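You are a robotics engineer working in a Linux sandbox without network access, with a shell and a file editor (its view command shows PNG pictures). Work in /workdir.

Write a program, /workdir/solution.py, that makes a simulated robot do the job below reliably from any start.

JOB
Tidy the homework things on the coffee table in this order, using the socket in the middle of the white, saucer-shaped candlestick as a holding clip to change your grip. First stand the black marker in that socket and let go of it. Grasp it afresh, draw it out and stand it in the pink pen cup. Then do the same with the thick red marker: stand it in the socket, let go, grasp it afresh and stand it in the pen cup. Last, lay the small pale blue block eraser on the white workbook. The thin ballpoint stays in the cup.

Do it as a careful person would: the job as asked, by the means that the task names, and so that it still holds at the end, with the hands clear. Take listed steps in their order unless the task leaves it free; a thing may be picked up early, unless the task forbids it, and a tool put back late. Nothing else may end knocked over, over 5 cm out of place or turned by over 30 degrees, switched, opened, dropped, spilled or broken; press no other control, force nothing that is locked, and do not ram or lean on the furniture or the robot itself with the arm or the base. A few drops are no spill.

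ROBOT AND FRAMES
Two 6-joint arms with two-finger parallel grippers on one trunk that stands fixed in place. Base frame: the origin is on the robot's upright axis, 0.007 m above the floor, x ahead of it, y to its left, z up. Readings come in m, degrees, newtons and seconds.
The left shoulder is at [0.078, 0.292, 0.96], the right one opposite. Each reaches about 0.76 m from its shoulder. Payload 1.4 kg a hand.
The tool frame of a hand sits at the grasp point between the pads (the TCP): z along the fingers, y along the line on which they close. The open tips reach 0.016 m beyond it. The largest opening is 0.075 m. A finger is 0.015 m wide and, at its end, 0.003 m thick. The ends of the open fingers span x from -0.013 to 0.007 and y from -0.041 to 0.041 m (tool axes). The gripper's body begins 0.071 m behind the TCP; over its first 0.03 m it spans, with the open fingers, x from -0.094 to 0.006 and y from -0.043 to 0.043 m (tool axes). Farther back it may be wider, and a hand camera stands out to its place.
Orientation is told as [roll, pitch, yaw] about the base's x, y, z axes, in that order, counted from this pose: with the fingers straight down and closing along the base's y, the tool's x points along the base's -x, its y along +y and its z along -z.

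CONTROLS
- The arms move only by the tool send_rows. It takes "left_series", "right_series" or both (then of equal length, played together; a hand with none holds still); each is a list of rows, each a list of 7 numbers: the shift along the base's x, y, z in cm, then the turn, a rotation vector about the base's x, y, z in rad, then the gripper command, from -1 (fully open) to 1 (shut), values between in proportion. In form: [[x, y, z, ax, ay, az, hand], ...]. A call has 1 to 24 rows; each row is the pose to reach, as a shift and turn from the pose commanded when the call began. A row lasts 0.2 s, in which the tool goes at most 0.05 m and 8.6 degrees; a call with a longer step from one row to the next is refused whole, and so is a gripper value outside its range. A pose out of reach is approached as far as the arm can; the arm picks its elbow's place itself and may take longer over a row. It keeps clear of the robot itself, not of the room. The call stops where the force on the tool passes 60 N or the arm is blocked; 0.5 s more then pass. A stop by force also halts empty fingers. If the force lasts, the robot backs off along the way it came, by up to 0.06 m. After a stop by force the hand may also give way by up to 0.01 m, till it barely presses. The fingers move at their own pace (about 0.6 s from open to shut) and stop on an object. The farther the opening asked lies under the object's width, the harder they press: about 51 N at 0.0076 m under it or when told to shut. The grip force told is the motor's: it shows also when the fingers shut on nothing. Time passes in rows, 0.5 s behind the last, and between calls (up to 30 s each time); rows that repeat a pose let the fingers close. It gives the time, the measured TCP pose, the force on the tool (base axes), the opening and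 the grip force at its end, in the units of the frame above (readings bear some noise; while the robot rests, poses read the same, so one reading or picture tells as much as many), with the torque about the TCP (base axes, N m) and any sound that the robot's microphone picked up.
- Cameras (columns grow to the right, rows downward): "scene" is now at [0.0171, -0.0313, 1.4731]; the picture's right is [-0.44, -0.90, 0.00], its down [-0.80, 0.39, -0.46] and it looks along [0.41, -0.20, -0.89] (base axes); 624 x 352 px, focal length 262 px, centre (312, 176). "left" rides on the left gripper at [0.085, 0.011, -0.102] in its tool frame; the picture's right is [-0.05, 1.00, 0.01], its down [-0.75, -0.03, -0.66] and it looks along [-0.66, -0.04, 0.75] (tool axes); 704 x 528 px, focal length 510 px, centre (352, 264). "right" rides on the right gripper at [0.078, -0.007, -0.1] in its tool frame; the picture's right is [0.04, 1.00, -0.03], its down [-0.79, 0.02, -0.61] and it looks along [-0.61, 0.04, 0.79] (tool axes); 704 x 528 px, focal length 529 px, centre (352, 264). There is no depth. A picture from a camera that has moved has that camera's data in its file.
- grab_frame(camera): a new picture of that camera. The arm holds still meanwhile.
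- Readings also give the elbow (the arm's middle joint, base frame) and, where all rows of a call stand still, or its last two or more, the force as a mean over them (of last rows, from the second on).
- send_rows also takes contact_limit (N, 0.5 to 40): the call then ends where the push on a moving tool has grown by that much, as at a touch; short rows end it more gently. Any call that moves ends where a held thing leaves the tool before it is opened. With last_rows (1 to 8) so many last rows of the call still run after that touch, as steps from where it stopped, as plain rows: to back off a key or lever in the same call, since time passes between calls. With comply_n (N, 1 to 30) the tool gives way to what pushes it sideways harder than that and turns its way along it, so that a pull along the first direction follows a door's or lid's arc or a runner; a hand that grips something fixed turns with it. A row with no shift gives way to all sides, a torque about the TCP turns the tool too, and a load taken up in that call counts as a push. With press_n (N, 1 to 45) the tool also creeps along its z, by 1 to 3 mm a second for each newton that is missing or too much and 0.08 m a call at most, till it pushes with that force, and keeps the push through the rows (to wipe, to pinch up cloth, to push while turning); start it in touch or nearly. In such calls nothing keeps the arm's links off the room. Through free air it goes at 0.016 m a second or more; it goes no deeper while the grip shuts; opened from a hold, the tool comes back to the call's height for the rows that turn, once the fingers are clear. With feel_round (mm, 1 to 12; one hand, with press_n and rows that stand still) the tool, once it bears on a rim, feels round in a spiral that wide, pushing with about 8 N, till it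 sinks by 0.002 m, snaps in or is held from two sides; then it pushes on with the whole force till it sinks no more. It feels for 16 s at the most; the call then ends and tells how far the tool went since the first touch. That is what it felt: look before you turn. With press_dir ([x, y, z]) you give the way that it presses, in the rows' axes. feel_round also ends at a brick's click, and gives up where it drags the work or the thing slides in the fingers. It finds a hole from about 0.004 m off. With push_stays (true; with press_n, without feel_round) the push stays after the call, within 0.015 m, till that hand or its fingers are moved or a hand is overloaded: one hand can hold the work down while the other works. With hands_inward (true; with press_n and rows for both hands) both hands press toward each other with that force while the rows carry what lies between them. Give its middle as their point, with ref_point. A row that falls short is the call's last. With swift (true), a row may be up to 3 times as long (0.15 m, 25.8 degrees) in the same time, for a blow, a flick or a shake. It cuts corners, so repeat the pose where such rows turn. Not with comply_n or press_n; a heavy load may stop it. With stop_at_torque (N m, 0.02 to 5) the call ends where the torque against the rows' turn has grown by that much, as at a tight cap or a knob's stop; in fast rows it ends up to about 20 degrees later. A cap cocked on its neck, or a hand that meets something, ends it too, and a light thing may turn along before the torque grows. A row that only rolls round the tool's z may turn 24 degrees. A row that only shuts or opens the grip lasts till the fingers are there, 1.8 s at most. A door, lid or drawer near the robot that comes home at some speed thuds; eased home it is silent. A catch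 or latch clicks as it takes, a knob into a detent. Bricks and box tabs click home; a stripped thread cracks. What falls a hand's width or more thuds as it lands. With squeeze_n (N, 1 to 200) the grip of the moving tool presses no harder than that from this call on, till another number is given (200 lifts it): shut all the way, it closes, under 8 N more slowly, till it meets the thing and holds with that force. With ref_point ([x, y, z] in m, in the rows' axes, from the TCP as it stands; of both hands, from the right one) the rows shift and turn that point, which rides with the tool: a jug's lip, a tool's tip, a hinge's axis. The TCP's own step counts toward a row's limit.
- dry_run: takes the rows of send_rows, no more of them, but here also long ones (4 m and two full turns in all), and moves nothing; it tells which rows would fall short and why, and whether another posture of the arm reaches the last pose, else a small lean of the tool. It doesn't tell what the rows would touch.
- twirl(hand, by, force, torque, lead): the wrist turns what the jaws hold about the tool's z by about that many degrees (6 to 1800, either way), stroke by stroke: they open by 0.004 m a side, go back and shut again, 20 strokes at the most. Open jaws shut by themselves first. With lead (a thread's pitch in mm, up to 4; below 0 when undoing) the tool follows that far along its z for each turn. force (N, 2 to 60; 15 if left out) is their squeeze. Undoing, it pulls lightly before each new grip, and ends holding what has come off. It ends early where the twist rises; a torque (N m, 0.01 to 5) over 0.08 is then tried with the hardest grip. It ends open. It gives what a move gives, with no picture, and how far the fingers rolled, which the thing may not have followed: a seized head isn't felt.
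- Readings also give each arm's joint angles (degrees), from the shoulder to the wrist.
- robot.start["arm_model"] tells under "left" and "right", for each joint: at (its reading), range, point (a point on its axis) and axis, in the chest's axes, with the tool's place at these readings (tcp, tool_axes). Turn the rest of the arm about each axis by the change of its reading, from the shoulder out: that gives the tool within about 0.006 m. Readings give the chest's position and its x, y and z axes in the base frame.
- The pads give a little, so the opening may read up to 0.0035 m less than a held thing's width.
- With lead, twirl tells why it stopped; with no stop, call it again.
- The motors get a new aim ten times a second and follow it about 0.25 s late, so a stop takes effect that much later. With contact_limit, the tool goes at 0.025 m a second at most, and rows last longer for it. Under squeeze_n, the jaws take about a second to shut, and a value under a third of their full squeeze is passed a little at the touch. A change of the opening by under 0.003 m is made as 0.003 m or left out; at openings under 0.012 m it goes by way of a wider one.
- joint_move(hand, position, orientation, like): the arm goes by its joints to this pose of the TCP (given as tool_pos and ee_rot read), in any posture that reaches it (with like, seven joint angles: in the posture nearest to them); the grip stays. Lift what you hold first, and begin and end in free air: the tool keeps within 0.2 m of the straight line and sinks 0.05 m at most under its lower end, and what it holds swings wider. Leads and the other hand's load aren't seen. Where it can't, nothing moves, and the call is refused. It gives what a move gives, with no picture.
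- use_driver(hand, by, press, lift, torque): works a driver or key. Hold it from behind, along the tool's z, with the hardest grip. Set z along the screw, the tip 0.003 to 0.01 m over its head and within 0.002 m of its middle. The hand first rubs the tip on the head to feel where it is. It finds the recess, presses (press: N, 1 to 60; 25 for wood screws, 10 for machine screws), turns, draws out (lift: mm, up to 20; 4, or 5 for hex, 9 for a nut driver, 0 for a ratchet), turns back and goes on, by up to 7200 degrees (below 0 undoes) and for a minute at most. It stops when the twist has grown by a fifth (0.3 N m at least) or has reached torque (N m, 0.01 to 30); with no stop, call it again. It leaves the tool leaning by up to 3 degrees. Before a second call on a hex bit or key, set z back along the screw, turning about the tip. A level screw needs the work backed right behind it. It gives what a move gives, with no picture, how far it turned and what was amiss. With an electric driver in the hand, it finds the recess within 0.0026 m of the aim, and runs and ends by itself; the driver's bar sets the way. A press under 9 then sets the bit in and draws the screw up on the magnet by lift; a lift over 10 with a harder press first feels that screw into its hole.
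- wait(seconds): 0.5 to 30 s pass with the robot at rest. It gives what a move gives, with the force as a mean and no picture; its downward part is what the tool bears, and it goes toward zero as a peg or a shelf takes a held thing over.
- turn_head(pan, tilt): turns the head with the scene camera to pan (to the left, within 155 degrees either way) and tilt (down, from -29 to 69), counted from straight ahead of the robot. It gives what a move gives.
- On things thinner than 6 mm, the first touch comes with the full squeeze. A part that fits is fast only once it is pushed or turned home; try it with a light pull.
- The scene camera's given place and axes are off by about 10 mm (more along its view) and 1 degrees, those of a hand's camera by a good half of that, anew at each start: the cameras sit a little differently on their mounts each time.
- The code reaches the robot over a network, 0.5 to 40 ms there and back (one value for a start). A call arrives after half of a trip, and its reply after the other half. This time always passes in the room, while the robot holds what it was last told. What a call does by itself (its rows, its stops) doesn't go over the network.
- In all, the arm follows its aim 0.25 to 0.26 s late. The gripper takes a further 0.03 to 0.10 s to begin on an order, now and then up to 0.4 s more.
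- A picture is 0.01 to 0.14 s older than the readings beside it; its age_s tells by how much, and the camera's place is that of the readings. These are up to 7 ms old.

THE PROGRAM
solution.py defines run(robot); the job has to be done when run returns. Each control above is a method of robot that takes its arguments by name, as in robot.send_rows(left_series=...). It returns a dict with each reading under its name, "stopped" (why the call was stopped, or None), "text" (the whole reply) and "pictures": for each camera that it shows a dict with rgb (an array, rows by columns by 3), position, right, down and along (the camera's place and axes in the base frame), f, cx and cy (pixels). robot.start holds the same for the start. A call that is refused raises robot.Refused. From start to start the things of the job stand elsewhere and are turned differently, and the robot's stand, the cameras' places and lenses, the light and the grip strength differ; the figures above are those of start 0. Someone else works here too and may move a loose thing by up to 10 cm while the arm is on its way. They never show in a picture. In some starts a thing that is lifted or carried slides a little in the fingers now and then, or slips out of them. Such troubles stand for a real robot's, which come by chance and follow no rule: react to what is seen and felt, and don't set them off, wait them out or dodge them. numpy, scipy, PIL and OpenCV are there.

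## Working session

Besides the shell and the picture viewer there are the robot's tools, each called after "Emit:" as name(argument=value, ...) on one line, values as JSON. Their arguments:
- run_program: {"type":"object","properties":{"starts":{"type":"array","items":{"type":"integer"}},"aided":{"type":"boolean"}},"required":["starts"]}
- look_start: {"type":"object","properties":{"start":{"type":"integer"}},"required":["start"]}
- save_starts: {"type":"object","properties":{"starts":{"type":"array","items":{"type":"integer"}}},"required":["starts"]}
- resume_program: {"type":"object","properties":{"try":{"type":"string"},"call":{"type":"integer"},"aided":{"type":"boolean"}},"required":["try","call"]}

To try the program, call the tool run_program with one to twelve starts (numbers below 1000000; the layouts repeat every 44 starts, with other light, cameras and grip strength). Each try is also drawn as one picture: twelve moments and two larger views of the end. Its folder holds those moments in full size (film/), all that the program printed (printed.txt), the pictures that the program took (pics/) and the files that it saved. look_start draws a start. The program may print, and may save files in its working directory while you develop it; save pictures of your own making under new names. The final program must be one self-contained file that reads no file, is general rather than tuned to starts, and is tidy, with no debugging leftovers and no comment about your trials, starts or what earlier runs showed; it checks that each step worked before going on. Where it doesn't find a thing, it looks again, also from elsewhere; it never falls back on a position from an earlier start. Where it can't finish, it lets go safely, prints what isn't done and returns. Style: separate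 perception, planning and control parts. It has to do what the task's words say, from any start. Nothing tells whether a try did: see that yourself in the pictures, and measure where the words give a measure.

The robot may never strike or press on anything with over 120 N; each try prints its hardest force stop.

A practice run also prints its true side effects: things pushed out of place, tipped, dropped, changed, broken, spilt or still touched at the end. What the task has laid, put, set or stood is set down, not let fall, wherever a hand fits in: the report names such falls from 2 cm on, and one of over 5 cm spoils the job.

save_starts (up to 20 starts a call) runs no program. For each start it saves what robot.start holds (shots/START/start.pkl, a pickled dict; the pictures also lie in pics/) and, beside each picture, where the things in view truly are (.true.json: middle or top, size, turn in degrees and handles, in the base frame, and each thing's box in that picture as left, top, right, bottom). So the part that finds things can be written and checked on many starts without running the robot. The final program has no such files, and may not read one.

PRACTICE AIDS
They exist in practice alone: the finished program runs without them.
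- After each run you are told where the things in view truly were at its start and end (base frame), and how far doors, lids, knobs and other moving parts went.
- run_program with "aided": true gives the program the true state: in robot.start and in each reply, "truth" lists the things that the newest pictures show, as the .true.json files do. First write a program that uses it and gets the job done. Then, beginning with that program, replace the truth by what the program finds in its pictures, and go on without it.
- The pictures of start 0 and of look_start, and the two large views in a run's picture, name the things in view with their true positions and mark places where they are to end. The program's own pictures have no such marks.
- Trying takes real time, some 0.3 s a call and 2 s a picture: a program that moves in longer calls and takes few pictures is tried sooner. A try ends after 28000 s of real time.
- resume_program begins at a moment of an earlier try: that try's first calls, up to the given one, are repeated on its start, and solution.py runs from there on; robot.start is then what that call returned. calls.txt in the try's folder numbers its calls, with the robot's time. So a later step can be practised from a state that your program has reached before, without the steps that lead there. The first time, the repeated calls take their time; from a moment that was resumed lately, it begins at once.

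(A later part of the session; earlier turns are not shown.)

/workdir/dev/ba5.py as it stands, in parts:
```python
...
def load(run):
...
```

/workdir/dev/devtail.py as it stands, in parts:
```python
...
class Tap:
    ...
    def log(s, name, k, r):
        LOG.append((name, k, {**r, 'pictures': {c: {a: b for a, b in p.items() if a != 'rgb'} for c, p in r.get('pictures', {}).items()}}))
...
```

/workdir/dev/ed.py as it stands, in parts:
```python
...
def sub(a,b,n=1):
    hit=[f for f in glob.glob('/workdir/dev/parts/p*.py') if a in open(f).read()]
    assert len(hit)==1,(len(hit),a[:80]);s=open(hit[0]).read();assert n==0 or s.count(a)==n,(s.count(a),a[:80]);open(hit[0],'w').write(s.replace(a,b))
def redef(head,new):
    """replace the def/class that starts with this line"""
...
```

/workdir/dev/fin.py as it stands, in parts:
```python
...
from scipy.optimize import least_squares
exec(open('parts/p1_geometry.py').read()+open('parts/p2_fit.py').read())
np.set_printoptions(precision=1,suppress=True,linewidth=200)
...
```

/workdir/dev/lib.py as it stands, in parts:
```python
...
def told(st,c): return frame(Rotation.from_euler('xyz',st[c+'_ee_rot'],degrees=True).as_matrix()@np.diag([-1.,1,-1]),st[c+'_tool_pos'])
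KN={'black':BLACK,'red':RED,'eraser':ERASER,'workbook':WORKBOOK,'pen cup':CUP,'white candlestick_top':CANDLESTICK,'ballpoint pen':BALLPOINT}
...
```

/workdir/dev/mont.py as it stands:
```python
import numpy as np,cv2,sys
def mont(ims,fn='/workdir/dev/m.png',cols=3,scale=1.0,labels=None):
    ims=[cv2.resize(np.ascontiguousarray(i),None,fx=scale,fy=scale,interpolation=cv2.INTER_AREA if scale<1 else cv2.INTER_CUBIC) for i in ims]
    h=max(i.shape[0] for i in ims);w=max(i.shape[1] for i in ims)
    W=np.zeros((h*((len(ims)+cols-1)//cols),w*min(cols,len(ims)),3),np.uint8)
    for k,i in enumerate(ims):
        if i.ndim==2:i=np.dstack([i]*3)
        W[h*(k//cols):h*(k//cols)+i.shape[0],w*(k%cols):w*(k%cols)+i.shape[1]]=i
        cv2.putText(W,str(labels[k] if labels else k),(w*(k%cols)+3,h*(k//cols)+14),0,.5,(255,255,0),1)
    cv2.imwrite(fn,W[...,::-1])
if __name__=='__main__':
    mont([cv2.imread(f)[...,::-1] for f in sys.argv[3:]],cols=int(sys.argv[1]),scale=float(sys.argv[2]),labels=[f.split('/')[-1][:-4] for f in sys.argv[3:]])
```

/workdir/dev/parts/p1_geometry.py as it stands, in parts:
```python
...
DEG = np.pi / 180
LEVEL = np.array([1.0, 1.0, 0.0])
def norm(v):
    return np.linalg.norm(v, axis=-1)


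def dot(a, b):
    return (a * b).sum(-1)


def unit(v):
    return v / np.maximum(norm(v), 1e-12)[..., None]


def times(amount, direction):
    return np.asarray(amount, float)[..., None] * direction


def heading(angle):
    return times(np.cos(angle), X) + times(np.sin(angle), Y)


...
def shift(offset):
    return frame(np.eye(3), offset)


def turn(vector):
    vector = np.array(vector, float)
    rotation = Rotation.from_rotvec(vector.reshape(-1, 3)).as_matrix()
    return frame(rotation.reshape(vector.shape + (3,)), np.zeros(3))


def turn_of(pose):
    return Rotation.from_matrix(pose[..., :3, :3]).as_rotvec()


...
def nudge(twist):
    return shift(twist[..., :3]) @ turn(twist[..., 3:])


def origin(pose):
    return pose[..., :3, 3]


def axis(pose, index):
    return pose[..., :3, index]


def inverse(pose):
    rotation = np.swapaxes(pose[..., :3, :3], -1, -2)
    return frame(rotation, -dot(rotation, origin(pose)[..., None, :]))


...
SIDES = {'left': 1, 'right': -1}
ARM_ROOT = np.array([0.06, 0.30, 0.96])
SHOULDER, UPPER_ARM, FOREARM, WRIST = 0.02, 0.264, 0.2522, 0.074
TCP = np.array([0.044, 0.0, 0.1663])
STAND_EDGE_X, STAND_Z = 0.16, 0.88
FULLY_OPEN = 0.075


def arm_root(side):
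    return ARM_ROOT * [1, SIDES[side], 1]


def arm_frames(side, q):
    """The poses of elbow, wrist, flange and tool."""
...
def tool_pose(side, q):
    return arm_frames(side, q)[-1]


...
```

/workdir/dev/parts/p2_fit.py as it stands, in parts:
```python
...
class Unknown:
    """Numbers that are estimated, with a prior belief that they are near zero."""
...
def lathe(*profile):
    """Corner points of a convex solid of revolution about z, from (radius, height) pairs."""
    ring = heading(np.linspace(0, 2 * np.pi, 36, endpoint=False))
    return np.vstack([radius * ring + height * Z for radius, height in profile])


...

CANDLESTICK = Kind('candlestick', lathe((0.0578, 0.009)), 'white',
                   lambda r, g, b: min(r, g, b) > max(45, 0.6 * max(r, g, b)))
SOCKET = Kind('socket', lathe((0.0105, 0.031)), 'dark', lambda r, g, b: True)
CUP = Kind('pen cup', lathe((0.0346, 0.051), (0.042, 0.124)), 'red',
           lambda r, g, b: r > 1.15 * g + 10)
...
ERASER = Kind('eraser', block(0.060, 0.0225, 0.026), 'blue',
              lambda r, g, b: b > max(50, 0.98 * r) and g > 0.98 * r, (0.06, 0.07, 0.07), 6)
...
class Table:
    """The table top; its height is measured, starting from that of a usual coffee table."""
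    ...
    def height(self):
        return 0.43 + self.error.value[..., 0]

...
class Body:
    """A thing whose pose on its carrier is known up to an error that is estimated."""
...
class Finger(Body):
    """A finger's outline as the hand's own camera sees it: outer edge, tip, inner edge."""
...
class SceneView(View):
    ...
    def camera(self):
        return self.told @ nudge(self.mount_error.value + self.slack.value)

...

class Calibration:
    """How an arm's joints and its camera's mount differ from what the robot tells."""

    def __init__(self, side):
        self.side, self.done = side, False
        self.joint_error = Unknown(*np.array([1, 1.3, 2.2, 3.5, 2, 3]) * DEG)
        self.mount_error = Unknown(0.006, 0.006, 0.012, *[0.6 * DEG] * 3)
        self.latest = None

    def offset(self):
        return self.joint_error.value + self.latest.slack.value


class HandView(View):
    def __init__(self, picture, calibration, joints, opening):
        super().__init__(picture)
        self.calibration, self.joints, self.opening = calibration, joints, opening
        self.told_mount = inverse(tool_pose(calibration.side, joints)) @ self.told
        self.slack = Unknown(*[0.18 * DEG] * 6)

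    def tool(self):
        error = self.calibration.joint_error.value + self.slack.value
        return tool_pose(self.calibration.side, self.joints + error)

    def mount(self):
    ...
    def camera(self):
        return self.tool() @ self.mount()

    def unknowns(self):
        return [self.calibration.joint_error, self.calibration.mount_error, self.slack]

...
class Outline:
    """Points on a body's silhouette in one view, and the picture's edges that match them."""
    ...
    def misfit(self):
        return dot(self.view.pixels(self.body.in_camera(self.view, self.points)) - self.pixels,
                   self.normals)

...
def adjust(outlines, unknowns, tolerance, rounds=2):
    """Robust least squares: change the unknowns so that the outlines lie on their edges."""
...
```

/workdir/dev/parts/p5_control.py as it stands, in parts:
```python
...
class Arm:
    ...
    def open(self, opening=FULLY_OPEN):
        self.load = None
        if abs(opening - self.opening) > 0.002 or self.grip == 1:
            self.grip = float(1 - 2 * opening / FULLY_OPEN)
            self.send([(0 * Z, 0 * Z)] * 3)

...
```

```bash
cd /workdir/dev && cat lib.py ed.py ba5.py dump.py; ls; ls /workdir /workdir/dev/data
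```

```text
import pickle,glob,time,sys,os,truth as tr
from mont import mont
for _f in sorted(glob.glob('/workdir/dev/parts/p*.py')): exec(compile(open(_f).read(),_f,'exec'))
np.set_printoptions(precision=1,suppress=True,linewidth=220)
def told(st,c): return frame(Rotation.from_euler('xyz',st[c+'_ee_rot'],degrees=True).as_matrix()@np.diag([-1.,1,-1]),st[c+'_tool_pos'])
KN={'black':BLACK,'red':RED,'eraser':ERASER,'workbook':WORKBOOK,'pen cup':CUP,'white candlestick_top':CANDLESTICK,'ballpoint pen':BALLPOINT}
def tpos(T,n): return np.array(T[n].get('centre') or T[n]['top'])
def draw(view,bodies,k=1,gamma=.7):
    im=np.clip((view.rgb/255.)**gamma*255,0,255).astype(np.uint8);im[view.free==0]//=2
    im=cv2.resize(im,None,fx=k,fy=k,interpolation=cv2.INTER_CUBIC)
    for b in bodies:
        if b is None: continue
        for u in (b if isinstance(b,Outline) else Outline(b,view)).pixels:
            x,y=((u+.5)*k).astype(int)
            if 0<=x<im.shape[1] and 0<=y<im.shape[0]: im[y:y+2,x:x+2]=(0,255,0)
    return im
class Plain(HandView):
    def __init__(s,o):
        C=o['cam'];View.__init__(s,dict(rgb=np.ascontiguousarray(cv2.imread(o['file'])[...,::-1]),f=o['f'],cx=352,cy=264,right=C[:3,0],down=C[:3,1],along=C[:3,2],position=C[:3,3]));s.o=o;s.opening=o['opening'];s.hide_hand()
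    def tool(s): return s.o['tool']
    def mount(s): return inverse(s.o['tool'])@s.o['cam']
    def unknowns(s): return []
def data(pat='*'):
    for f in sorted(glob.glob(f'/workdir/dev/data/{pat}.pkl')):
        for o in pickle.load(open(f,'rb')): yield o
def world_of(o):
    W=World();W.table.error.value[0]=o['h']-.43
    for k in KN.values():
        if k.name in o['things']:
            P,rest=o['things'][k.name];b=W.resting(k,0*Z,0,.001);b.guess=shift(-o['h']*Z)@P
            if rest: W.things[k]=b
    return W
def strip(v,P,k=3,w=14,l=125):
    a=P[:3,2];c=P[:3,3];s=unit(np.cross(a,c-v.camera()[:3,3]))
    pts=c+np.arange(-l,l,1/k)[None,:,None]/1000*a+np.arange(-w,w,1/k)[:,None,None]/1000*s
    im=sample(v.rgb,v.project(pts),cv2.INTER_CUBIC);return ((im/255.)**.6*255).astype(np.uint8)
def offset(o): return (o['things']['candlestick'][0][:3,3]-tpos(o['T'],'white candlestick_top'))*LEVEL
import glob
def sub(a,b,n=1):
    hit=[f for f in glob.glob('/workdir/dev/parts/p*.py') if a in open(f).read()]
    assert len(hit)==1,(len(hit),a[:80]);s=open(hit[0]).read();assert n==0 or s.count(a)==n,(s.count(a),a[:80]);open(hit[0],'w').write(s.replace(a,b))
def redef(head,new):
    """replace the def/class that starts with this line"""
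    hit=[f for f in glob.glob('/workdir/dev/parts/p*.py') if '\n'+head in open(f).read()];assert len(hit)==1,(hit,head)
    L=open(hit[0]).read().split('\n');I=[i for i,l in enumerate(L) if l.startswith(head)];assert len(I)==1,head;i=I[0];ind=len(head)-len(head.lstrip());j=i+1
    while j<len(L) and (not L[j].strip() or len(L[j])-len(L[j].lstrip())>ind): j+=1
    k=j
    while not L[k-1].strip(): k-=1
    open(hit[0],'w').write('\n'.join(L[:i]+(new.strip('\n').split('\n')+L[k:] if new.strip() else L[j:])))
from lib import *
def torques(side,q):
    el,wr,fl,tool=arm_frames(side,q);az=np.asarray(q)[...,0];ah=heading(az)
    g=origin(tool@shift([-.035,0,-.10]));f=origin(fl);w=origin(wr);e=origin(el);s=arm_root(side)+.02*ah
    tp=dot(g-w,ah)+.4*dot(f-w,ah);te=dot(g-e,ah)+.4*dot(f-e,ah)+.7*dot(w-e,ah);ts=dot(g-s,ah)+.4*dot(f-s,ah)+.7*dot(w-s,ah)+1.2*dot(e-s,ah)
    ty=dot(np.cross(g-f,-Z),-axis(fl,0));tr_=dot(np.cross(g-f,-Z),axis(tool,2))
    return np.stack([0*tp,ts/1.2,te/.5,tp/.17,ty/.066,tr_/.009],-1)
class HV(HandView):
    def __init__(s,o,c):
        super().__init__(dict(o['pic'],rgb=np.zeros((6,6,3),np.uint8)),c,o['q'],o['opening']);s.tq=torques(c.side,o['q']);s.slack=Unknown(*[SL*DEG]*6);s.o=o
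    def tool(s):
        c=s.calibration
        return tool_pose(c.side,s.joints+c.joint_error.value+s.slack.value+c.sag.value*s.tq+c.play.value*np.tanh(s.tq/.08)+c.gain.value*(s.joints-Q0)+c.lag.value*s.o['dir'])
Q0=np.array([0,60,70,30,0,0])*DEG
def load(run):
    D=pickle.load(open(f'ba/{run}.pkl','rb'));L=pickle.load(open(f'/workdir/runs/{run}/log.pkl','rb'))
    for side in SIDES:
        d=np.zeros(6);last=None;R={}
        for i,(n,k,r) in enumerate(L):
            if side+'_tool_pos' in r:
                q=joints_for(side,told(r,side))
                if last is not None: d=np.clip(d+(q-last)/(.3*DEG),-1,1)
                last=q
            R[i]=d
        for o in D:
            if o['side']==side: o['dir']=R[o['i']]
    return D
def solve(D,sag=0,play=0,gain=0,lag=0,sl=.18):
    global SL;SL=sl
    C={s:Calibration(s) for s in SIDES}
    for c in C.values(): c.sag=Unknown(*[sag*DEG]*6);c.play=Unknown(*[play*DEG]*6);c.gain=Unknown(*[gain]*6);c.lag=Unknown(*[lag*DEG]*6)
    tab=Table();tab.error=Unknown(.0004);B={};O=[];V=[];h=D[-1]['T']['coffee table']['foot_top_z'][1]
    for k in (CANDLESTICK,CUP,WORKBOOK): k.size.value=k.size.value*0;k.size.sigma=k.size.sigma*0+.02
    for o in D:
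        v=HV(o,C[o['side']]);V.append(v)
        for n,t,F,pts,pix,nor,w in o['S']:
            k=KN[n];p=np.array(t.get('centre') or t['top']);y=np.radians(t['yaw']-90*(k is ERASER)) if len(k.yaws)>1 else 0;key=(n,tuple(p))
            if key not in B: B[key]=Body(k,tab,shift(p*LEVEL+(h-.43)*Z)@turn(y*Z),[.0006,.0006,.0003,0,0,.4*DEG*(len(k.yaws)>1)])
            if len(k.yaws)>1 and dot(heading(y),axis(F,0))<0: pts=pts*[-1,-1,1]
            ol=Outline.__new__(Outline);ol.body,ol.view,ol.points,ol.pixels,ol.normals,ol.weights=B[key],v,pts,pix,nor,w*(1 if k is CANDLESTICK else .4);O.append(ol)
    U=list(dict.fromkeys(u for s in O for u in s.unknowns()))
    adjust(O,U,1000,3);adjust(O,U,4,3)
    cost=sum((.2*o.weights*np.minimum(o.misfit()**2,4)).sum() for o in O);pr=sum(((u.value/u.sigma)**2).sum() for u in U)
    return C,[v for v in V if v.o['S']],cost,pr,O
HV.unknowns=lambda s:[s.calibration.joint_error,s.calibration.mount_error,s.slack,s.calibration.sag,s.calibration.play,s.calibration.gain,s.calibration.lag]
if __name__=='__main__':
  for run in sys.argv[1:]:
    D=load(run);print(run)
    for name,kw in (('plain',{}),('sag',dict(sag=2)),('play',dict(play=1)),('gain',dict(gain=.02)),('lag',dict(lag=.5)),('all',dict(sag=2,play=1,gain=.02,lag=.5))):
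        C,V,cost,pr,O=solve(D,**kw);print(f'  {name:5s} cost {cost:.0f} prior {pr:.0f} size',CANDLESTICK.size.value*100,CUP.size.value*100,WORKBOOK.size.value*100)
        for s,c in C.items():
            if name in('plain','all') and c.joint_error.value.any(): print('     ',s[0],c.joint_error.value/DEG,c.mount_error.value[:3]*1e3,*(['sag',c.sag.value/DEG,'play',c.play.value/DEG,'gain',c.gain.value*100,'lag',c.lag.value/DEG] if name=='all' else []))
"""dump.py RUNS: store each hand view with beliefs as plain data -> data/RUN.pkl"""
from replay import *
os.makedirs('data',exist_ok=True)
for r in sys.argv[1:]:
    out=[];pre={}
    def on_view(G,J,F,v):
        if not hasattr(v,'calibration'): return
        a=J.arms[v.calibration.side]
        if not hasattr(G['Arm'],'_p'):
            A=G['Arm'];A._p=1;f=A.grasp
            def g(s,*x,**k): r=f(s,*x,**k);pre[s.side]=s.load.local(),F.i;return r
            A.grasp=g
        out.append(dict(i=F.i,v=v,done=v.calibration.done,T=dict(F.T),side=a.side,q=v.joints,prior=a.load and pre[a.side],load=a.load and (a.load.kind.name,a.load.local()),things={k.name:(b.pose(),b.carrier is J.world.table) for k,b in J.world.things.items()},cam=v.camera(),tool=v.tool(),h=J.world.table.height()))
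        if v.calibration.done:
            for o in out:
                if not o['done']: o.update(done=True,cam=o['v'].camera(),tool=o['v'].tool(),h=out[-1]['h'],things=out[-1]['things'],cal=True)
    G,J,F,V=replay(r,on_view)
    for o in out:
        v=o.pop('v');o.update(file=v.file,f=v.focal,opening=v.opening,run=os.path.basename(F.d))
    pickle.dump(out,open('data/'+os.path.basename(F.d)+'.pkl','wb'))
ba
ba.py
ba2.py
ba3.py
ba4.py
ba5.py
ba6.py
ba7.py
base.py
blk.py
box2.py
boxpose.py
build.sh
data
devtail.py
dump.py
ed.py
feas.py
fin.py
fr.py
fz.py
hv.py
ins.py
kin.py
lay.png
lib.py
m.png
m0.png
m1.png
m2.png
mont.py
o0
o1
o1.txt
ov.py
parts
parts_old
plot.py
replay.py
short.py
shp.py
steps.py
t_cal.py
t_e2.py
t_e3.py
t_err.py
t_held.py
t_lag.py
t_lag2.py
t_noise.py
t_pen.py
t_plan.py
t_prof.py
t_prof2.py
t_re.py
t_scene.py
t_shape.py
t_sock.py
t_stand.py
tab.py
tr.sh
truth.py
v0.pkl
v_0.pkl
v_16.pkl
v_2.pkl
v_23.pkl
w_0.pkl
w_16.pkl
w_2.pkl
w_23.pkl
/workdir:
dev
pics
runs
shots
solution.py
start0

/workdir/dev/data:
010_start23.pkl
011_start0.pkl
011_start16.pkl
011_start4.pkl
012_start0.pkl
012_start16.pkl
012_start2.pkl
012_start23.pkl
012_start4.pkl
012_start5.pkl
```

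```bash
cd /workdir/dev && cat ba4.py ba6.py ba7.py t_plan.py t_err.py replay.py tr.sh
```

```text
"""collect matched outlines of all visible things in all hand views -> ba/RUN.pkl"""
from lib import *
os.makedirs('ba',exist_ok=True)
for run in sys.argv[1:]:
    L=pickle.load(open(f'/workdir/runs/{run}/log.pkl','rb'));out=[]
    for o in data(run):
        v=Plain(o);W=world_of(o);S=[]
        if o['load']:
            k={k.name:k for k in KN.values()}[o['load'][0]];v.hide(Outline(Held(k,o['load'][1]),v).pixels,4)
        for n in ('white candlestick_top','pen cup','workbook','eraser'):
            k=KN[n]
            if k not in W.things or n not in o['T'] or Outline(W.things[k],v).visible.mean()<(.4 if k is WORKBOOK else .7): continue
            if norm((W.things[k].position()-tpos(o['T'],n))*LEVEL)>.03 or W.things[k].position()[2]>o['h']+.008: continue
            d=origin(v.camera())-W.things[k].position()
            if unit(d)[2]<.25: continue
            b=W.resting(k,W.things[k].position(),turn_of(footing(W.things[k]))[2],.005)
            if k is ERASER: k.size.value=np.array(o['T'][n]['size'])[[1,0,2]]/[.06,.0225,.026]-1
            b=best_fit([b],[v],.62) or W.detect(v,k,W.things[k].position(),.02,least=.55)
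            if not b: continue
            ol,=fit([b],[v],[b.error],(2.5,2));S.append((n,o['T'][n],footing(b),ol.points,ol.pixels,ol.normals,ol.weights))
        out.append(dict(o,pic=L[o['i']][2]['pictures'][o['side']],S=S))
    pickle.dump(out,open(f'ba/{run}.pkl','wb'));print(run,len(out),sum(len(o['S']) for o in out))
"""linearise once, then compare priors by evidence"""
from ba5 import *
import ba5
NAMES=dict(sag=6,play=6,gain=6,lag=6,focal=1,k1=1,**{a+str(i):3 for a in 'tr' for i in range(6)})
def tool(s):
    c=s.calibration;P={k:u.value for k,u in c.P.items()};d=s.joints-Q0
    q=np.moveaxis(s.joints+c.joint_error.value+s.slack.value+P['sag']*s.tq+P['play']*np.tanh(s.tq/.08)+P['gain']*d+P['lag']*s.o['dir'],-1,0)
    E=[shift(P[f't{i}'])@turn(P[f'r{i}']) for i in range(6)]
    return shift(arm_root(c.side))@E[0]@turn(times(q[0],Z))@shift(SHOULDER*X)@E[1]@turn(times(q[1],Y))@shift(UPPER_ARM*Z)@E[2]@turn(times(q[2],Y))@shift(FOREARM*Z)@E[3]@turn(times(q[3],Y))@shift(WRIST*Z)@E[4]@turn(times(q[4],-X))@E[5]@turn(times(q[5],Z))@shift(TCP)
def pixels(s,p):
    P=s.calibration.P;u=p[...,:2]/p[...,2:]
    return u*s.focal*(1+P['focal'].value[...,None]+P['k1'].value[...,None]*dot(u,u)[...,None])+s.centre
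init=Calibration.__init__
def ci(c,side): init(c,side);c.P={k:Unknown(*[{'t0':.008,'lag':.002,'r0':.01}.get(k,0)]*n) for k,n in NAMES.items()}
Calibration.__init__=ci;HV.tool=tool;HV.pixels=pixels;HV.unknowns=lambda s:[s.calibration.joint_error,s.calibration.mount_error,s.slack,*s.calibration.P.values()]
if __name__=='__main__':
 for run in sys.argv[1:]:
    C,V,cost,pr,O=solve(load(run));U=list(dict.fromkeys(u for s in O for u in s.unknowns()));lab={}
    for c in C.values(): lab.update({u:k for k,u in c.P.items()})
    lab.update({v.slack:'slack' for v in V});lab.update({CANDLESTICK.size:'cs',CUP.size:'cup',WORKBOOK.size:'wb'})
    ends=np.cumsum([len(u.value) for u in U]);col={u:np.arange(e-len(u.value),e) for u,e in zip(U,ends)};x=np.concatenate([u.value for u in U]);H=np.zeros((len(x),)*2);g=0*x
    for o in O:
        m,S=linearise(o.misfit,o.unknowns());I=np.concatenate([col[u] for u in o.unknowns()]);w=.4*o.weights/(1+(m/2)**2)**2
        H[np.ix_(I,I)]+=(S*w)@S.T;g[I]+=(S*w)@m
    pickle.dump((H,g,x,np.concatenate([u.sigma for u in U]),np.concatenate([[lab.get(u,'')]*len(u.value) for u in U]),np.concatenate([np.arange(len(u.value)) for u in U])),open(f'ba/{run}.lin','wb'))
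import pickle,glob,numpy as np
from scipy.linalg import cho_factor,cho_solve
np.set_printoptions(precision=2,suppress=True,linewidth=200)
R=[pickle.load(open(f,'rb')) for f in sorted(glob.glob('ba/*.lin'))];D=np.pi/180
def ev(P,show=()):
    t=0
    for H,g,x,s,lab,idx in R:
        s=s.copy()
        for k,v in P.items(): s[lab==k]=max(v,1e-9)
        M=H*s*s[:,None]+np.eye(len(s));c=cho_factor(M);y=cho_solve(c,s*(H@x-g));d=y*s-x
        t+=2*g@d+d@H@d+y@y+2*np.log(np.diag(c[0])).sum()
        if show: print(*[(k,(y*s)[lab==k]*100) for k in show])
    return t
P=dict(slack=.001,sag=0,play=0,gain=0,lag=.001,focal=0,k1=0,wb=.002,**{a+str(i):.008*(i==0) for a in 'tr' for i in range(6)});best=e0=ev(P);Q=P
for it in range(2):
  for k in list(P):
    for v in ([0,.0005,.001,.002,.004,.008,.016,.03] if not P[k] else [0,P[k]*.5,P[k]*.7,P[k]*1.4]):
        e=ev({**P,k:v})
        if e<best: best=e;b=v
        else: continue
        Q={**P,k:b}
    P=Q;print(k,P[k],round(best-e0),end='; ')
  print()
for k in ('t0','r0','sag','play'): ev(P,(k,))
from lib import *
class R: pass
def setup(s):
    T=tr.truth(s);r=R();r.start=tr.start(s);A={k:Arm(r,k) for k in SIDES};A['left'].other=A['right'];A['right'].other=A['left']
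    for k,a in A.items(): a.told_joints=parked(k)
    W=World();W.table.error.value[0]=T['coffee table']['foot_top_z'][1]-.43
    for n,k in KN.items():
        if k is BALLPOINT or n not in T: continue
        W.things[k]=W.resting(k,tpos(T,n),np.radians(T[n]['yaw']-(90 if n in('red','black','eraser') else 0)),.001);W.supported.append(tpos(T,n))
    W.supported+=list(W.things[CANDLESTICK].corners())
    return T,A,W
if __name__=='__main__':
  for s in range(int(sys.argv[1]),44,2):
    T,A,W=setup(s);o=f'{s:2d}';t=time.time()
    for k in (BLACK,RED,ERASER):
        if k not in W.things: continue
        g=grips_for_workbook(A,W) if k is ERASER else grips_for_socket(A,W,k)
        m,a,G=plan_pick(A,W,k,g);o+=f' | {a.side[0]}{m*1000:5.1f} {"D" if G[0,0]<0 and k is not ERASER else " "}{np.degrees(np.arcsin(-G[2,2])):2.0f}'
        if m<.004:
            m,a,G,S=plan_relay(A,W,k,g);o+=f' relay {a.side[0]}{m*1000:4.1f}'
        else:o+=' '*12
        if k is not ERASER:
            W.things[k]=W.standing(k,CANDLESTICK,.005*Z,unit(Z+.22*heading(s)),True);m,a,G=plan_regrasp(A,W,k);o+=f' re {a.side[0]}{m*1000:4.1f} {np.degrees(np.arcsin(G[2,0])):3.0f}';del W.things[k]
    print(o,'%.0fs'%(time.time()-t))
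from lib import *
def taxis(t):
    y,ti=np.radians(t['yaw']),np.radians(t['tilt']);return np.sin(ti)*heading(y-np.pi/2)+np.cos(ti)*Z
if __name__=='__main__':
  for o in data(sys.argv[1] if len(sys.argv)>1 else '*'):
    if not o['load'] or 'marker' not in o['load'][0]: continue
    n=o['load'][0].split()[0];t=o['T'].get(n)
    if not t: continue
    P=o['tool']@o['load'][1];oc=o['things']['pen cup'][0][:3,3]-tpos(o['T'],'pen cup')+0.0625*Z;os_=o['things']['candlestick'][0][:3,3]-tpos(o['T'],'white candlestick_top')+.005*Z
    print(o['run'],o['i'],n,'err',(P[:3,3]-t['centre'])*1e3,'cup',oc*1e3,'cs',os_*1e3,'axis',P[:3,2]*57.3,'tilt %.1f'%np.degrees(np.arccos(P[2,2])),t['tilt'],t['yaw'],'slant %.1f'%np.degrees(np.arctan2(o['load'][1][0,2],-o['load'][1][2,2])))
"""replay.py RUN [calls...]  : replays a run's own program on its log; draws the beliefs into the pictures"""
import pickle,glob,sys,os,cv2,numpy as np,truth as tr
from mont import mont
np.set_printoptions(precision=1,suppress=True,linewidth=220)
def folder(r): return f'/workdir/runs/{r}' if os.path.isdir(f'/workdir/runs/{r}') else sorted(glob.glob(f'/workdir/runs/{r}*') if '_' in r or r[0]=='0' and len(r)==3 else glob.glob(f'/workdir/runs/*_start{r}'))[-1]
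class End(BaseException): pass
class Fake:
    Refused=ValueError
    def __init__(s,d,hook=None,stop=1e9):
        s.d=d;s.L=pickle.load(open(d+'/log.pkl','rb'));s.i=0;s.hook=hook;s.stop=stop;s.T={};s.P=sorted(glob.glob(d+'/pics/*.png'),key=lambda f:int(f.split('/')[-1].split('_')[0]))[3:];s.start=s.get(0)
    def get(s,i):
        r=s.L[i][2];tr.parse(r.get('truth',[]),s.T)
        for c,p in r['pictures'].items(): s.file=s.P.pop(0) if i else f'{s.d}/pics/000_{c}.png';p['rgb']=np.ascontiguousarray(cv2.imread(s.file)[...,::-1])
        return r
    def __getattr__(s,n):
        def call(**k):
            if s.hook: s.hook(s)
            s.i+=1
            if s.i>=len(s.L) or s.i>s.stop: raise End
            if s.L[s.i][0]!=n: print('diverged at',s.i,n);raise End
            return s.get(s.i)
        return call
def draw(G,view,bodies,k=1,gamma=.75):
    im=np.clip((view.rgb/255.)**gamma*255,0,255).astype(np.uint8);im=cv2.resize(im,None,fx=k,fy=k,interpolation=cv2.INTER_CUBIC)
    for b in bodies:
        o=G['Outline'](b,view)
        for u,v in zip(o.pixels,o.visible):
            x,y=np.clip((u+.5)*k-.5,-9,9999).astype(int)
            if 0<=x<im.shape[1] and 0<=y<im.shape[0]: im[y:y+2,x:x+2]=(0,255,0) if v else (0,160,255)
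    return im
def replay(r,on_view=None,stop=1e9,src=None):
    d=folder(r);G={};code=open(src or d+'/solution.py').read();exec(compile(code,src or d+'/solution.py','exec'),G);V={};init=G['View'].__init__;J=[]
    def vi(v,p):
        init(v,p);V[F.i]=v;v.file=F.file
        for w in list(V.values())[:-8]: getattr(w,'cache',{}).clear()
    G['View'].__init__=vi
    def hook(F):
        if F.i and F.i in V and on_view: on_view(G,J[0],F,V[F.i])
    F=Fake(d,hook,stop);J.append(G['Job'](G['Tap'](F)))
    try: J[0].run();hook(F)
    except End: pass
    except G['Setback'] as e: hook(F)
    return G,J[0],F,V
if __name__=='__main__':
    want=[int(a) for a in sys.argv[2:]];ims=[];lab=[]
    def on_view(G,J,F,v):
        if want and F.i not in want: return
        B=list(J.world.things.values())
        if hasattr(v,'calibration'): B+=[b for b in [J.arms[v.calibration.side].load] if b]
        ims.append(draw(G,v,B)[:450]);lab.append(F.i)
    replay(sys.argv[1],on_view,max(want) if want else 1e9);n=len(ims)
    mont(ims,cols=2 if n<=4 else 3 if n<=9 else 4 if n<=20 else 5,scale=1 if n<=4 else .75 if n<=9 else .55 if n<=20 else .45,labels=lab)
#!/bin/sh
# short trace
d=$(ls -d /workdir/runs/*$1 | tail -1); echo $d
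grep -v -E '^ *[0-9]+ +(detect\(|check\(|persist|detect_pen)' $d/trace.txt | sed -e 's/ marker//g; s/candlestick/cs/g; s/:0.00//g' | cut -c1-120 | awk -v a=${2:-0} -v b=${3:-99999} '$1>=a && $1<=b'
```

```bash
cd /workdir/dev && cp -r parts parts_v2 && cat > e1.py <<'EOF'
import re
from ed import *
f='parts/p1_geometry.py';s=open(f).read();i=s.index('def arm_root(side):')
s=s[:i]+'''class Linkage:
    """The geometry of one arm, whose root stands off its nominal pose by an error."""

    def __init__(self, side, error=np.eye(4)):
        self.side, self.root = side, shift(ARM_ROOT * [1, SIDES[side], 1]) @ error

    def frames(self, q):
        """The poses of shoulder, elbow, wrist, flange and tool."""
        q = np.moveaxis(np.asarray(q), -1, 0)
        shoulder = self.root @ turn(times(q[0], Z)) @ shift(SHOULDER * X)
        elbow = shoulder @ turn(times(q[1], Y)) @ shift(UPPER_ARM * Z)
        wrist = elbow @ turn(times(q[2], Y)) @ shift(FOREARM * Z)
        flange = wrist @ turn(times(q[3], Y)) @ shift(WRIST * Z)
        tool = flange @ turn(times(q[4], -X)) @ turn(times(q[5], Z)) @ shift(TCP)
        return shoulder, elbow, wrist, flange, tool

    def tool(self, q):
        return self.frames(q)[-1]

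    def joints(self, tool):
        """Joint angles for a tool pose; beyond the reach the elbow comes out straight."""
        tool = inverse(self.root) @ tool
        x, z, flange = axis(tool, 0), axis(tool, 2), origin(tool @ shift(-TCP))
        azimuth = np.arctan2(flange[..., 1], flange[..., 0])
        ahead, aside = heading(azimuth), heading(azimuth + np.pi / 2)
        pitch = np.arctan2(dot(z, ahead), z[..., 2]) % (2 * np.pi)
        out = dot(flange, ahead) - SHOULDER - WRIST * np.sin(pitch)
        up = flange[..., 2] - WRIST * np.cos(pitch)
        bend = (out ** 2 + up ** 2 - UPPER_ARM ** 2 - FOREARM ** 2) / (2 * UPPER_ARM * FOREARM)
        elbow = np.arccos(np.clip(bend, -1, 1))
        shoulder = np.arctan2(out, up) - np.arctan2(FOREARM * np.sin(elbow),
                                                    UPPER_ARM + FOREARM * np.cos(elbow))
        across = unit(aside - times(dot(aside, z), z))
        roll = np.arctan2(dot(x, across), dot(x, np.cross(across, z)))
        yaw = np.arcsin(np.clip(dot(z, aside), -1, 1))
        return np.stack([azimuth, shoulder, elbow, pitch - shoulder - elbow, yaw, roll], -1)

    def margin(self, q):
        """Roughly how far the tool can still go before a joint ends or the arm meets the stand."""
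        azimuth, shoulder, elbow, pitch, yaw, roll = np.moveaxis(q, -1, 0)
        inward = -SIDES[self.side] * azimuth / DEG
        lowest = np.interp(inward, [48, 55, 60, 65, 70, 85], [118, 109, 105, 103, 99, 60]) * DEG
        margins = [(UPPER_ARM + FOREARM) * (1 - np.cos(elbow / 2)) - 0.002 - 0.03 * (elbow <= 0),
                   0.25 * (lowest - shoulder), 0.25 * (125 * DEG - elbow),
                   0.25 * (100 * DEG - abs(azimuth)), 0.25 * (shoulder + 5 * DEG),
                   0.15 * (88 * DEG - abs(pitch - 13.8 * DEG)),
                   0.15 * (80 * DEG - abs(yaw)), 0.12 * (119 * DEG - abs(roll))]
        for part in np.linspace(0, 1, 6):
            reach = part * FOREARM
            out = SHOULDER + UPPER_ARM * np.sin(shoulder) + reach * np.sin(shoulder + elbow)
            up = UPPER_ARM * np.cos(shoulder) + reach * np.cos(shoulder + elbow)
            before = np.maximum(ARM_ROOT[0] + out * np.cos(azimuth) - STAND_EDGE_X, 0)
            beside = np.maximum(abs(ARM_ROOT[2] + up - STAND_Z) - 0.013, 0)
            margins.append(np.hypot(before, beside) - 0.030 - 0.014 * part)
        return np.min(margins, 0)

    def droop(self, q):
        """How far the joints bend and drop through their play under the arm's own weight."""
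        shoulder, elbow, wrist, flange, tool = self.frames(q)
        points = [origin(f) for f in (shoulder, elbow, wrist, flange, flange, tool @ shift(HAND_MIDDLE))]
        hinges = [axis(elbow, 1)] * 3 + [-axis(flange, 0), axis(tool, 2)]
        moments = [0 * shoulder[..., 0, 0]]
        for i, hinge in enumerate(hinges):
            lever = sum(mass * (point - points[i]) for mass, point in zip(MASSES[i:], points[i:]))
            moments.append(dot(np.cross(lever, -Z), hinge))
        loads = np.stack(moments, -1) / USUAL_MOMENTS
        return BEND * loads + PLAY * np.tanh(loads / 0.08)
'''
s=s.replace('''FULLY_OPEN = 0.075
''','''FULLY_OPEN = 0.075

MASSES, HAND_MIDDLE = (0, 1.2, 0.7, 0.4, 0, 1.0), np.array([-0.035, 0, -0.1])
USUAL_MOMENTS = np.array([1, 1.2, 0.5, 0.17, 0.066, 0.009])
BEND = np.array([0, 4, 4, 9, 5, 2]) / 1000
PLAY = np.array([0, 0, 0.5, 2, 2, 0]) / 1000
BACKLASH = np.array([2.2, 0.6, 0, 0, 0, 0]) / 1000
''')
open(f,'w').write(s)
redef('class Calibration:','''
class Calibration:
    """How an arm's root, its joints and its camera's mount differ from what the robot tells."""

    def __init__(self, side):
        self.nominal, self.done = Linkage(side), False
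        self.root_error = Unknown(0.009, 0.003, 0.003, 0.003, 0.006, 0.003)
        self.joint_error = Unknown(*np.array([1, 1.3, 2.2, 3.5, 2, 3]) * DEG)
        self.mount_error = Unknown(0.006, 0.006, 0.012, *[0.6 * DEG] * 3)

    def linkage(self):
        return Linkage(self.nominal.side, nudge(self.root_error.value) @ turn(ROOT_LEAN * Y))

    def unknowns(self):
        return [self.root_error, self.joint_error, self.mount_error]
''')
sub('''BACKLASH = np.array([2.2, 0.6, 0, 0, 0, 0]) / 1000
''','''BACKLASH = np.array([2.2, 0.6, 0, 0, 0, 0]) / 1000
ROOT_LEAN = -0.016
''')
sub('''    def __init__(self, picture, calibration, joints, opening):
        super().__init__(picture)
        self.calibration, self.joints, self.opening = calibration, joints, opening
        self.told_mount = inverse(tool_pose(calibration.side, joints)) @ self.told
        self.slack = Unknown(*[0.18 * DEG] * 6)

    def tool(self):
        error = self.calibration.joint_error.value + self.slack.value
        return tool_pose(self.calibration.side, self.joints + error)
''','''    def __init__(self, picture, calibration, told_joints, backlash, opening):
        super().__init__(picture)
        self.calibration, self.opening = calibration, opening
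        self.joints = told_joints + backlash + calibration.nominal.droop(told_joints)
        self.told_mount = inverse(calibration.nominal.tool(told_joints)) @ self.told
        self.slack = Unknown(*[0.08 * DEG] * 6)

    def tool(self):
        error = self.calibration.joint_error.value + self.slack.value
        return self.calibration.linkage().tool(self.joints + error)
''')
sub("return [self.calibration.joint_error, self.calibration.mount_error, self.slack]","return self.calibration.unknowns() + [self.slack]")
sub("lathe((0.0578, 0.009))","lathe((0.0584, 0.009))")
sub("lathe((0.0346, 0.051), (0.042, 0.124))","lathe((0.0355, 0.0515), (0.0431, 0.125))")
EOF
python3 e1.py && cat > t_seq.py <<'EOF'
"""sequential prediction error with the program's model, no truth"""
from lib import *
def run_(run,sl,new=True):
    D=pickle.load(open(f'ba/{run}.pkl','rb'));L=pickle.load(open(f'/workdir/runs/{run}/log.pkl','rb'));BL={}
    for side in SIDES:
        d=np.zeros(6);last=None
        for i,(n,k,r) in enumerate(L):
            if side+'_tool_pos' in r:
                q=Linkage(side).joints(told(r,side))
                if last is not None: d=np.clip(d-(q-last),-BACKLASH,BACKLASH)
                last=q
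            BL[side,i]=d
    C={s:Calibration(s) for s in SIDES};tab=Table();B={};O=[];n={s:0 for s in SIDES};E=[]
    for k in KN.values(): k.size.value=k.size.value*0
    h=D[-1]['T']['coffee table']['foot_top_z'][1];tab.error.value[0]=h-.43
    for o in D:
        c=C[o['side']];v=HandView(dict(o['pic'],rgb=np.zeros((6,6,3),np.uint8)),c,o['q'],BL[o['side'],o['i']],o['opening']);v.slack=Unknown(*[sl*DEG]*6)
        if not new: v.joints=o['q'];c.root_error.sigma[:]=1e-7
        if not n[o['side']]:
            m=inverse(v.told_mount)@inverse(o['tool'])@o['cam'];c.mount_error.value=np.r_[m[:3,3],turn_of(m)]
            v.free=np.ones((528,704),np.uint8)
            for sg in (1,-1): ol=Outline(Finger(sg,.075),v);ol.weights[:]=.5;O.append(ol)
        n[o['side']]+=1
        for nm,t,F,pts,pix,nor,w in o['S']:
            k=KN[nm];p=np.array(t.get('centre') or t['top']);y=np.radians(t['yaw']-90*(k is ERASER)) if len(k.yaws)>1 else 0;key=(nm,tuple(p));known=key in B
            if not known: B[key]=Body(k,tab,shift(p*LEVEL)@turn(y*Z),[.03,.03,.001,.003,.003,.2*(len(k.yaws)>1)])
            if len(k.yaws)>1 and dot(heading(y),axis(F,0))<0: pts=pts*[-1,-1,1]
            ol=Outline.__new__(Outline);ol.body,ol.view,ol.points,ol.pixels,ol.normals,ol.weights=B[key],v,pts,pix,nor,w*(1 if k is CANDLESTICK else .4);O.append(ol)
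            if known and n[o['side']]>6 and k in (CUP,CANDLESTICK): E.append(np.sqrt(2*np.average(ol.misfit()**2,weights=w))*norm(origin(v.camera())-p)/v.focal*1e3)
        if n[o['side']]>=6 and o['S']:
            U=list(dict.fromkeys(u for s in O for u in s.unknowns()));adjust(O,U,1000,3 if n[o['side']]==6 else 1)
            if sum(n.values())==6: h6=tab.height()-h
    return np.array(E),h6,tab.height()-h
for f in sorted(glob.glob('ba/*.pkl')):
    run=f[3:-4];o=run
    for sl,new in ((.18,False),(.18,True),(.08,True),(.05,True)):
        ROOT_LEAN=-.016*new;E,h6,h=run_(run,sl,new);o+=f' | {np.median(E):.1f} {np.quantile(E,.9):.1f} {E.max():4.1f} h {h6*1e3:5.1f} {h*1e3:5.1f}'
    print(o,flush=True)
EOF
export OMP_NUM_THREADS=1; time python3 t_seq.py
```

```text
012_start0 | 2.2 5.5  8.5 h  10.6   3.3 | 1.1 2.5  4.1 h   9.0   2.3 | 1.0 2.0  3.8 h   6.6   1.7 | 0.9 2.0  3.5 h   5.7   1.5
012_start16 | 1.6 3.2  5.0 h   8.3   3.0 | 1.2 2.0  4.4 h   3.5   0.3 | 1.1 2.0  4.1 h   3.1   0.5 | 1.1 2.0  3.9 h   2.8   0.6
012_start2 | 1.9 3.0  3.3 h   3.7   3.9 | 2.3 3.9  4.0 h   1.0   3.7 | 2.6 3.2  3.5 h  -1.8   3.5 | 2.2 2.8  3.0 h  -2.6   3.6
012_start23 | 2.8 4.4  4.9 h   3.2   3.5 | 1.5 2.6  3.3 h   3.3   3.2 | 1.1 2.2  2.8 h   1.8   2.1 | 1.1 2.1  2.7 h   1.0   1.6
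012_start4 | 2.3 4.3  7.5 h   9.0   4.3 | 1.2 3.0  5.0 h   5.1  -0.1 | 1.1 3.0  4.7 h   4.0  -0.1 | 1.2 3.0  4.6 h   3.5  -0.1
012_start5 | 2.2 3.4  4.5 h   4.2   2.1 | 1.2 1.8  2.5 h   4.7   1.6 | 1.1 1.9  2.4 h   3.1   0.4 | 1.0 1.9  2.2 h   2.3  -0.1
real	0m49.024s
user	0m48.856s
sys	0m0.114s
```

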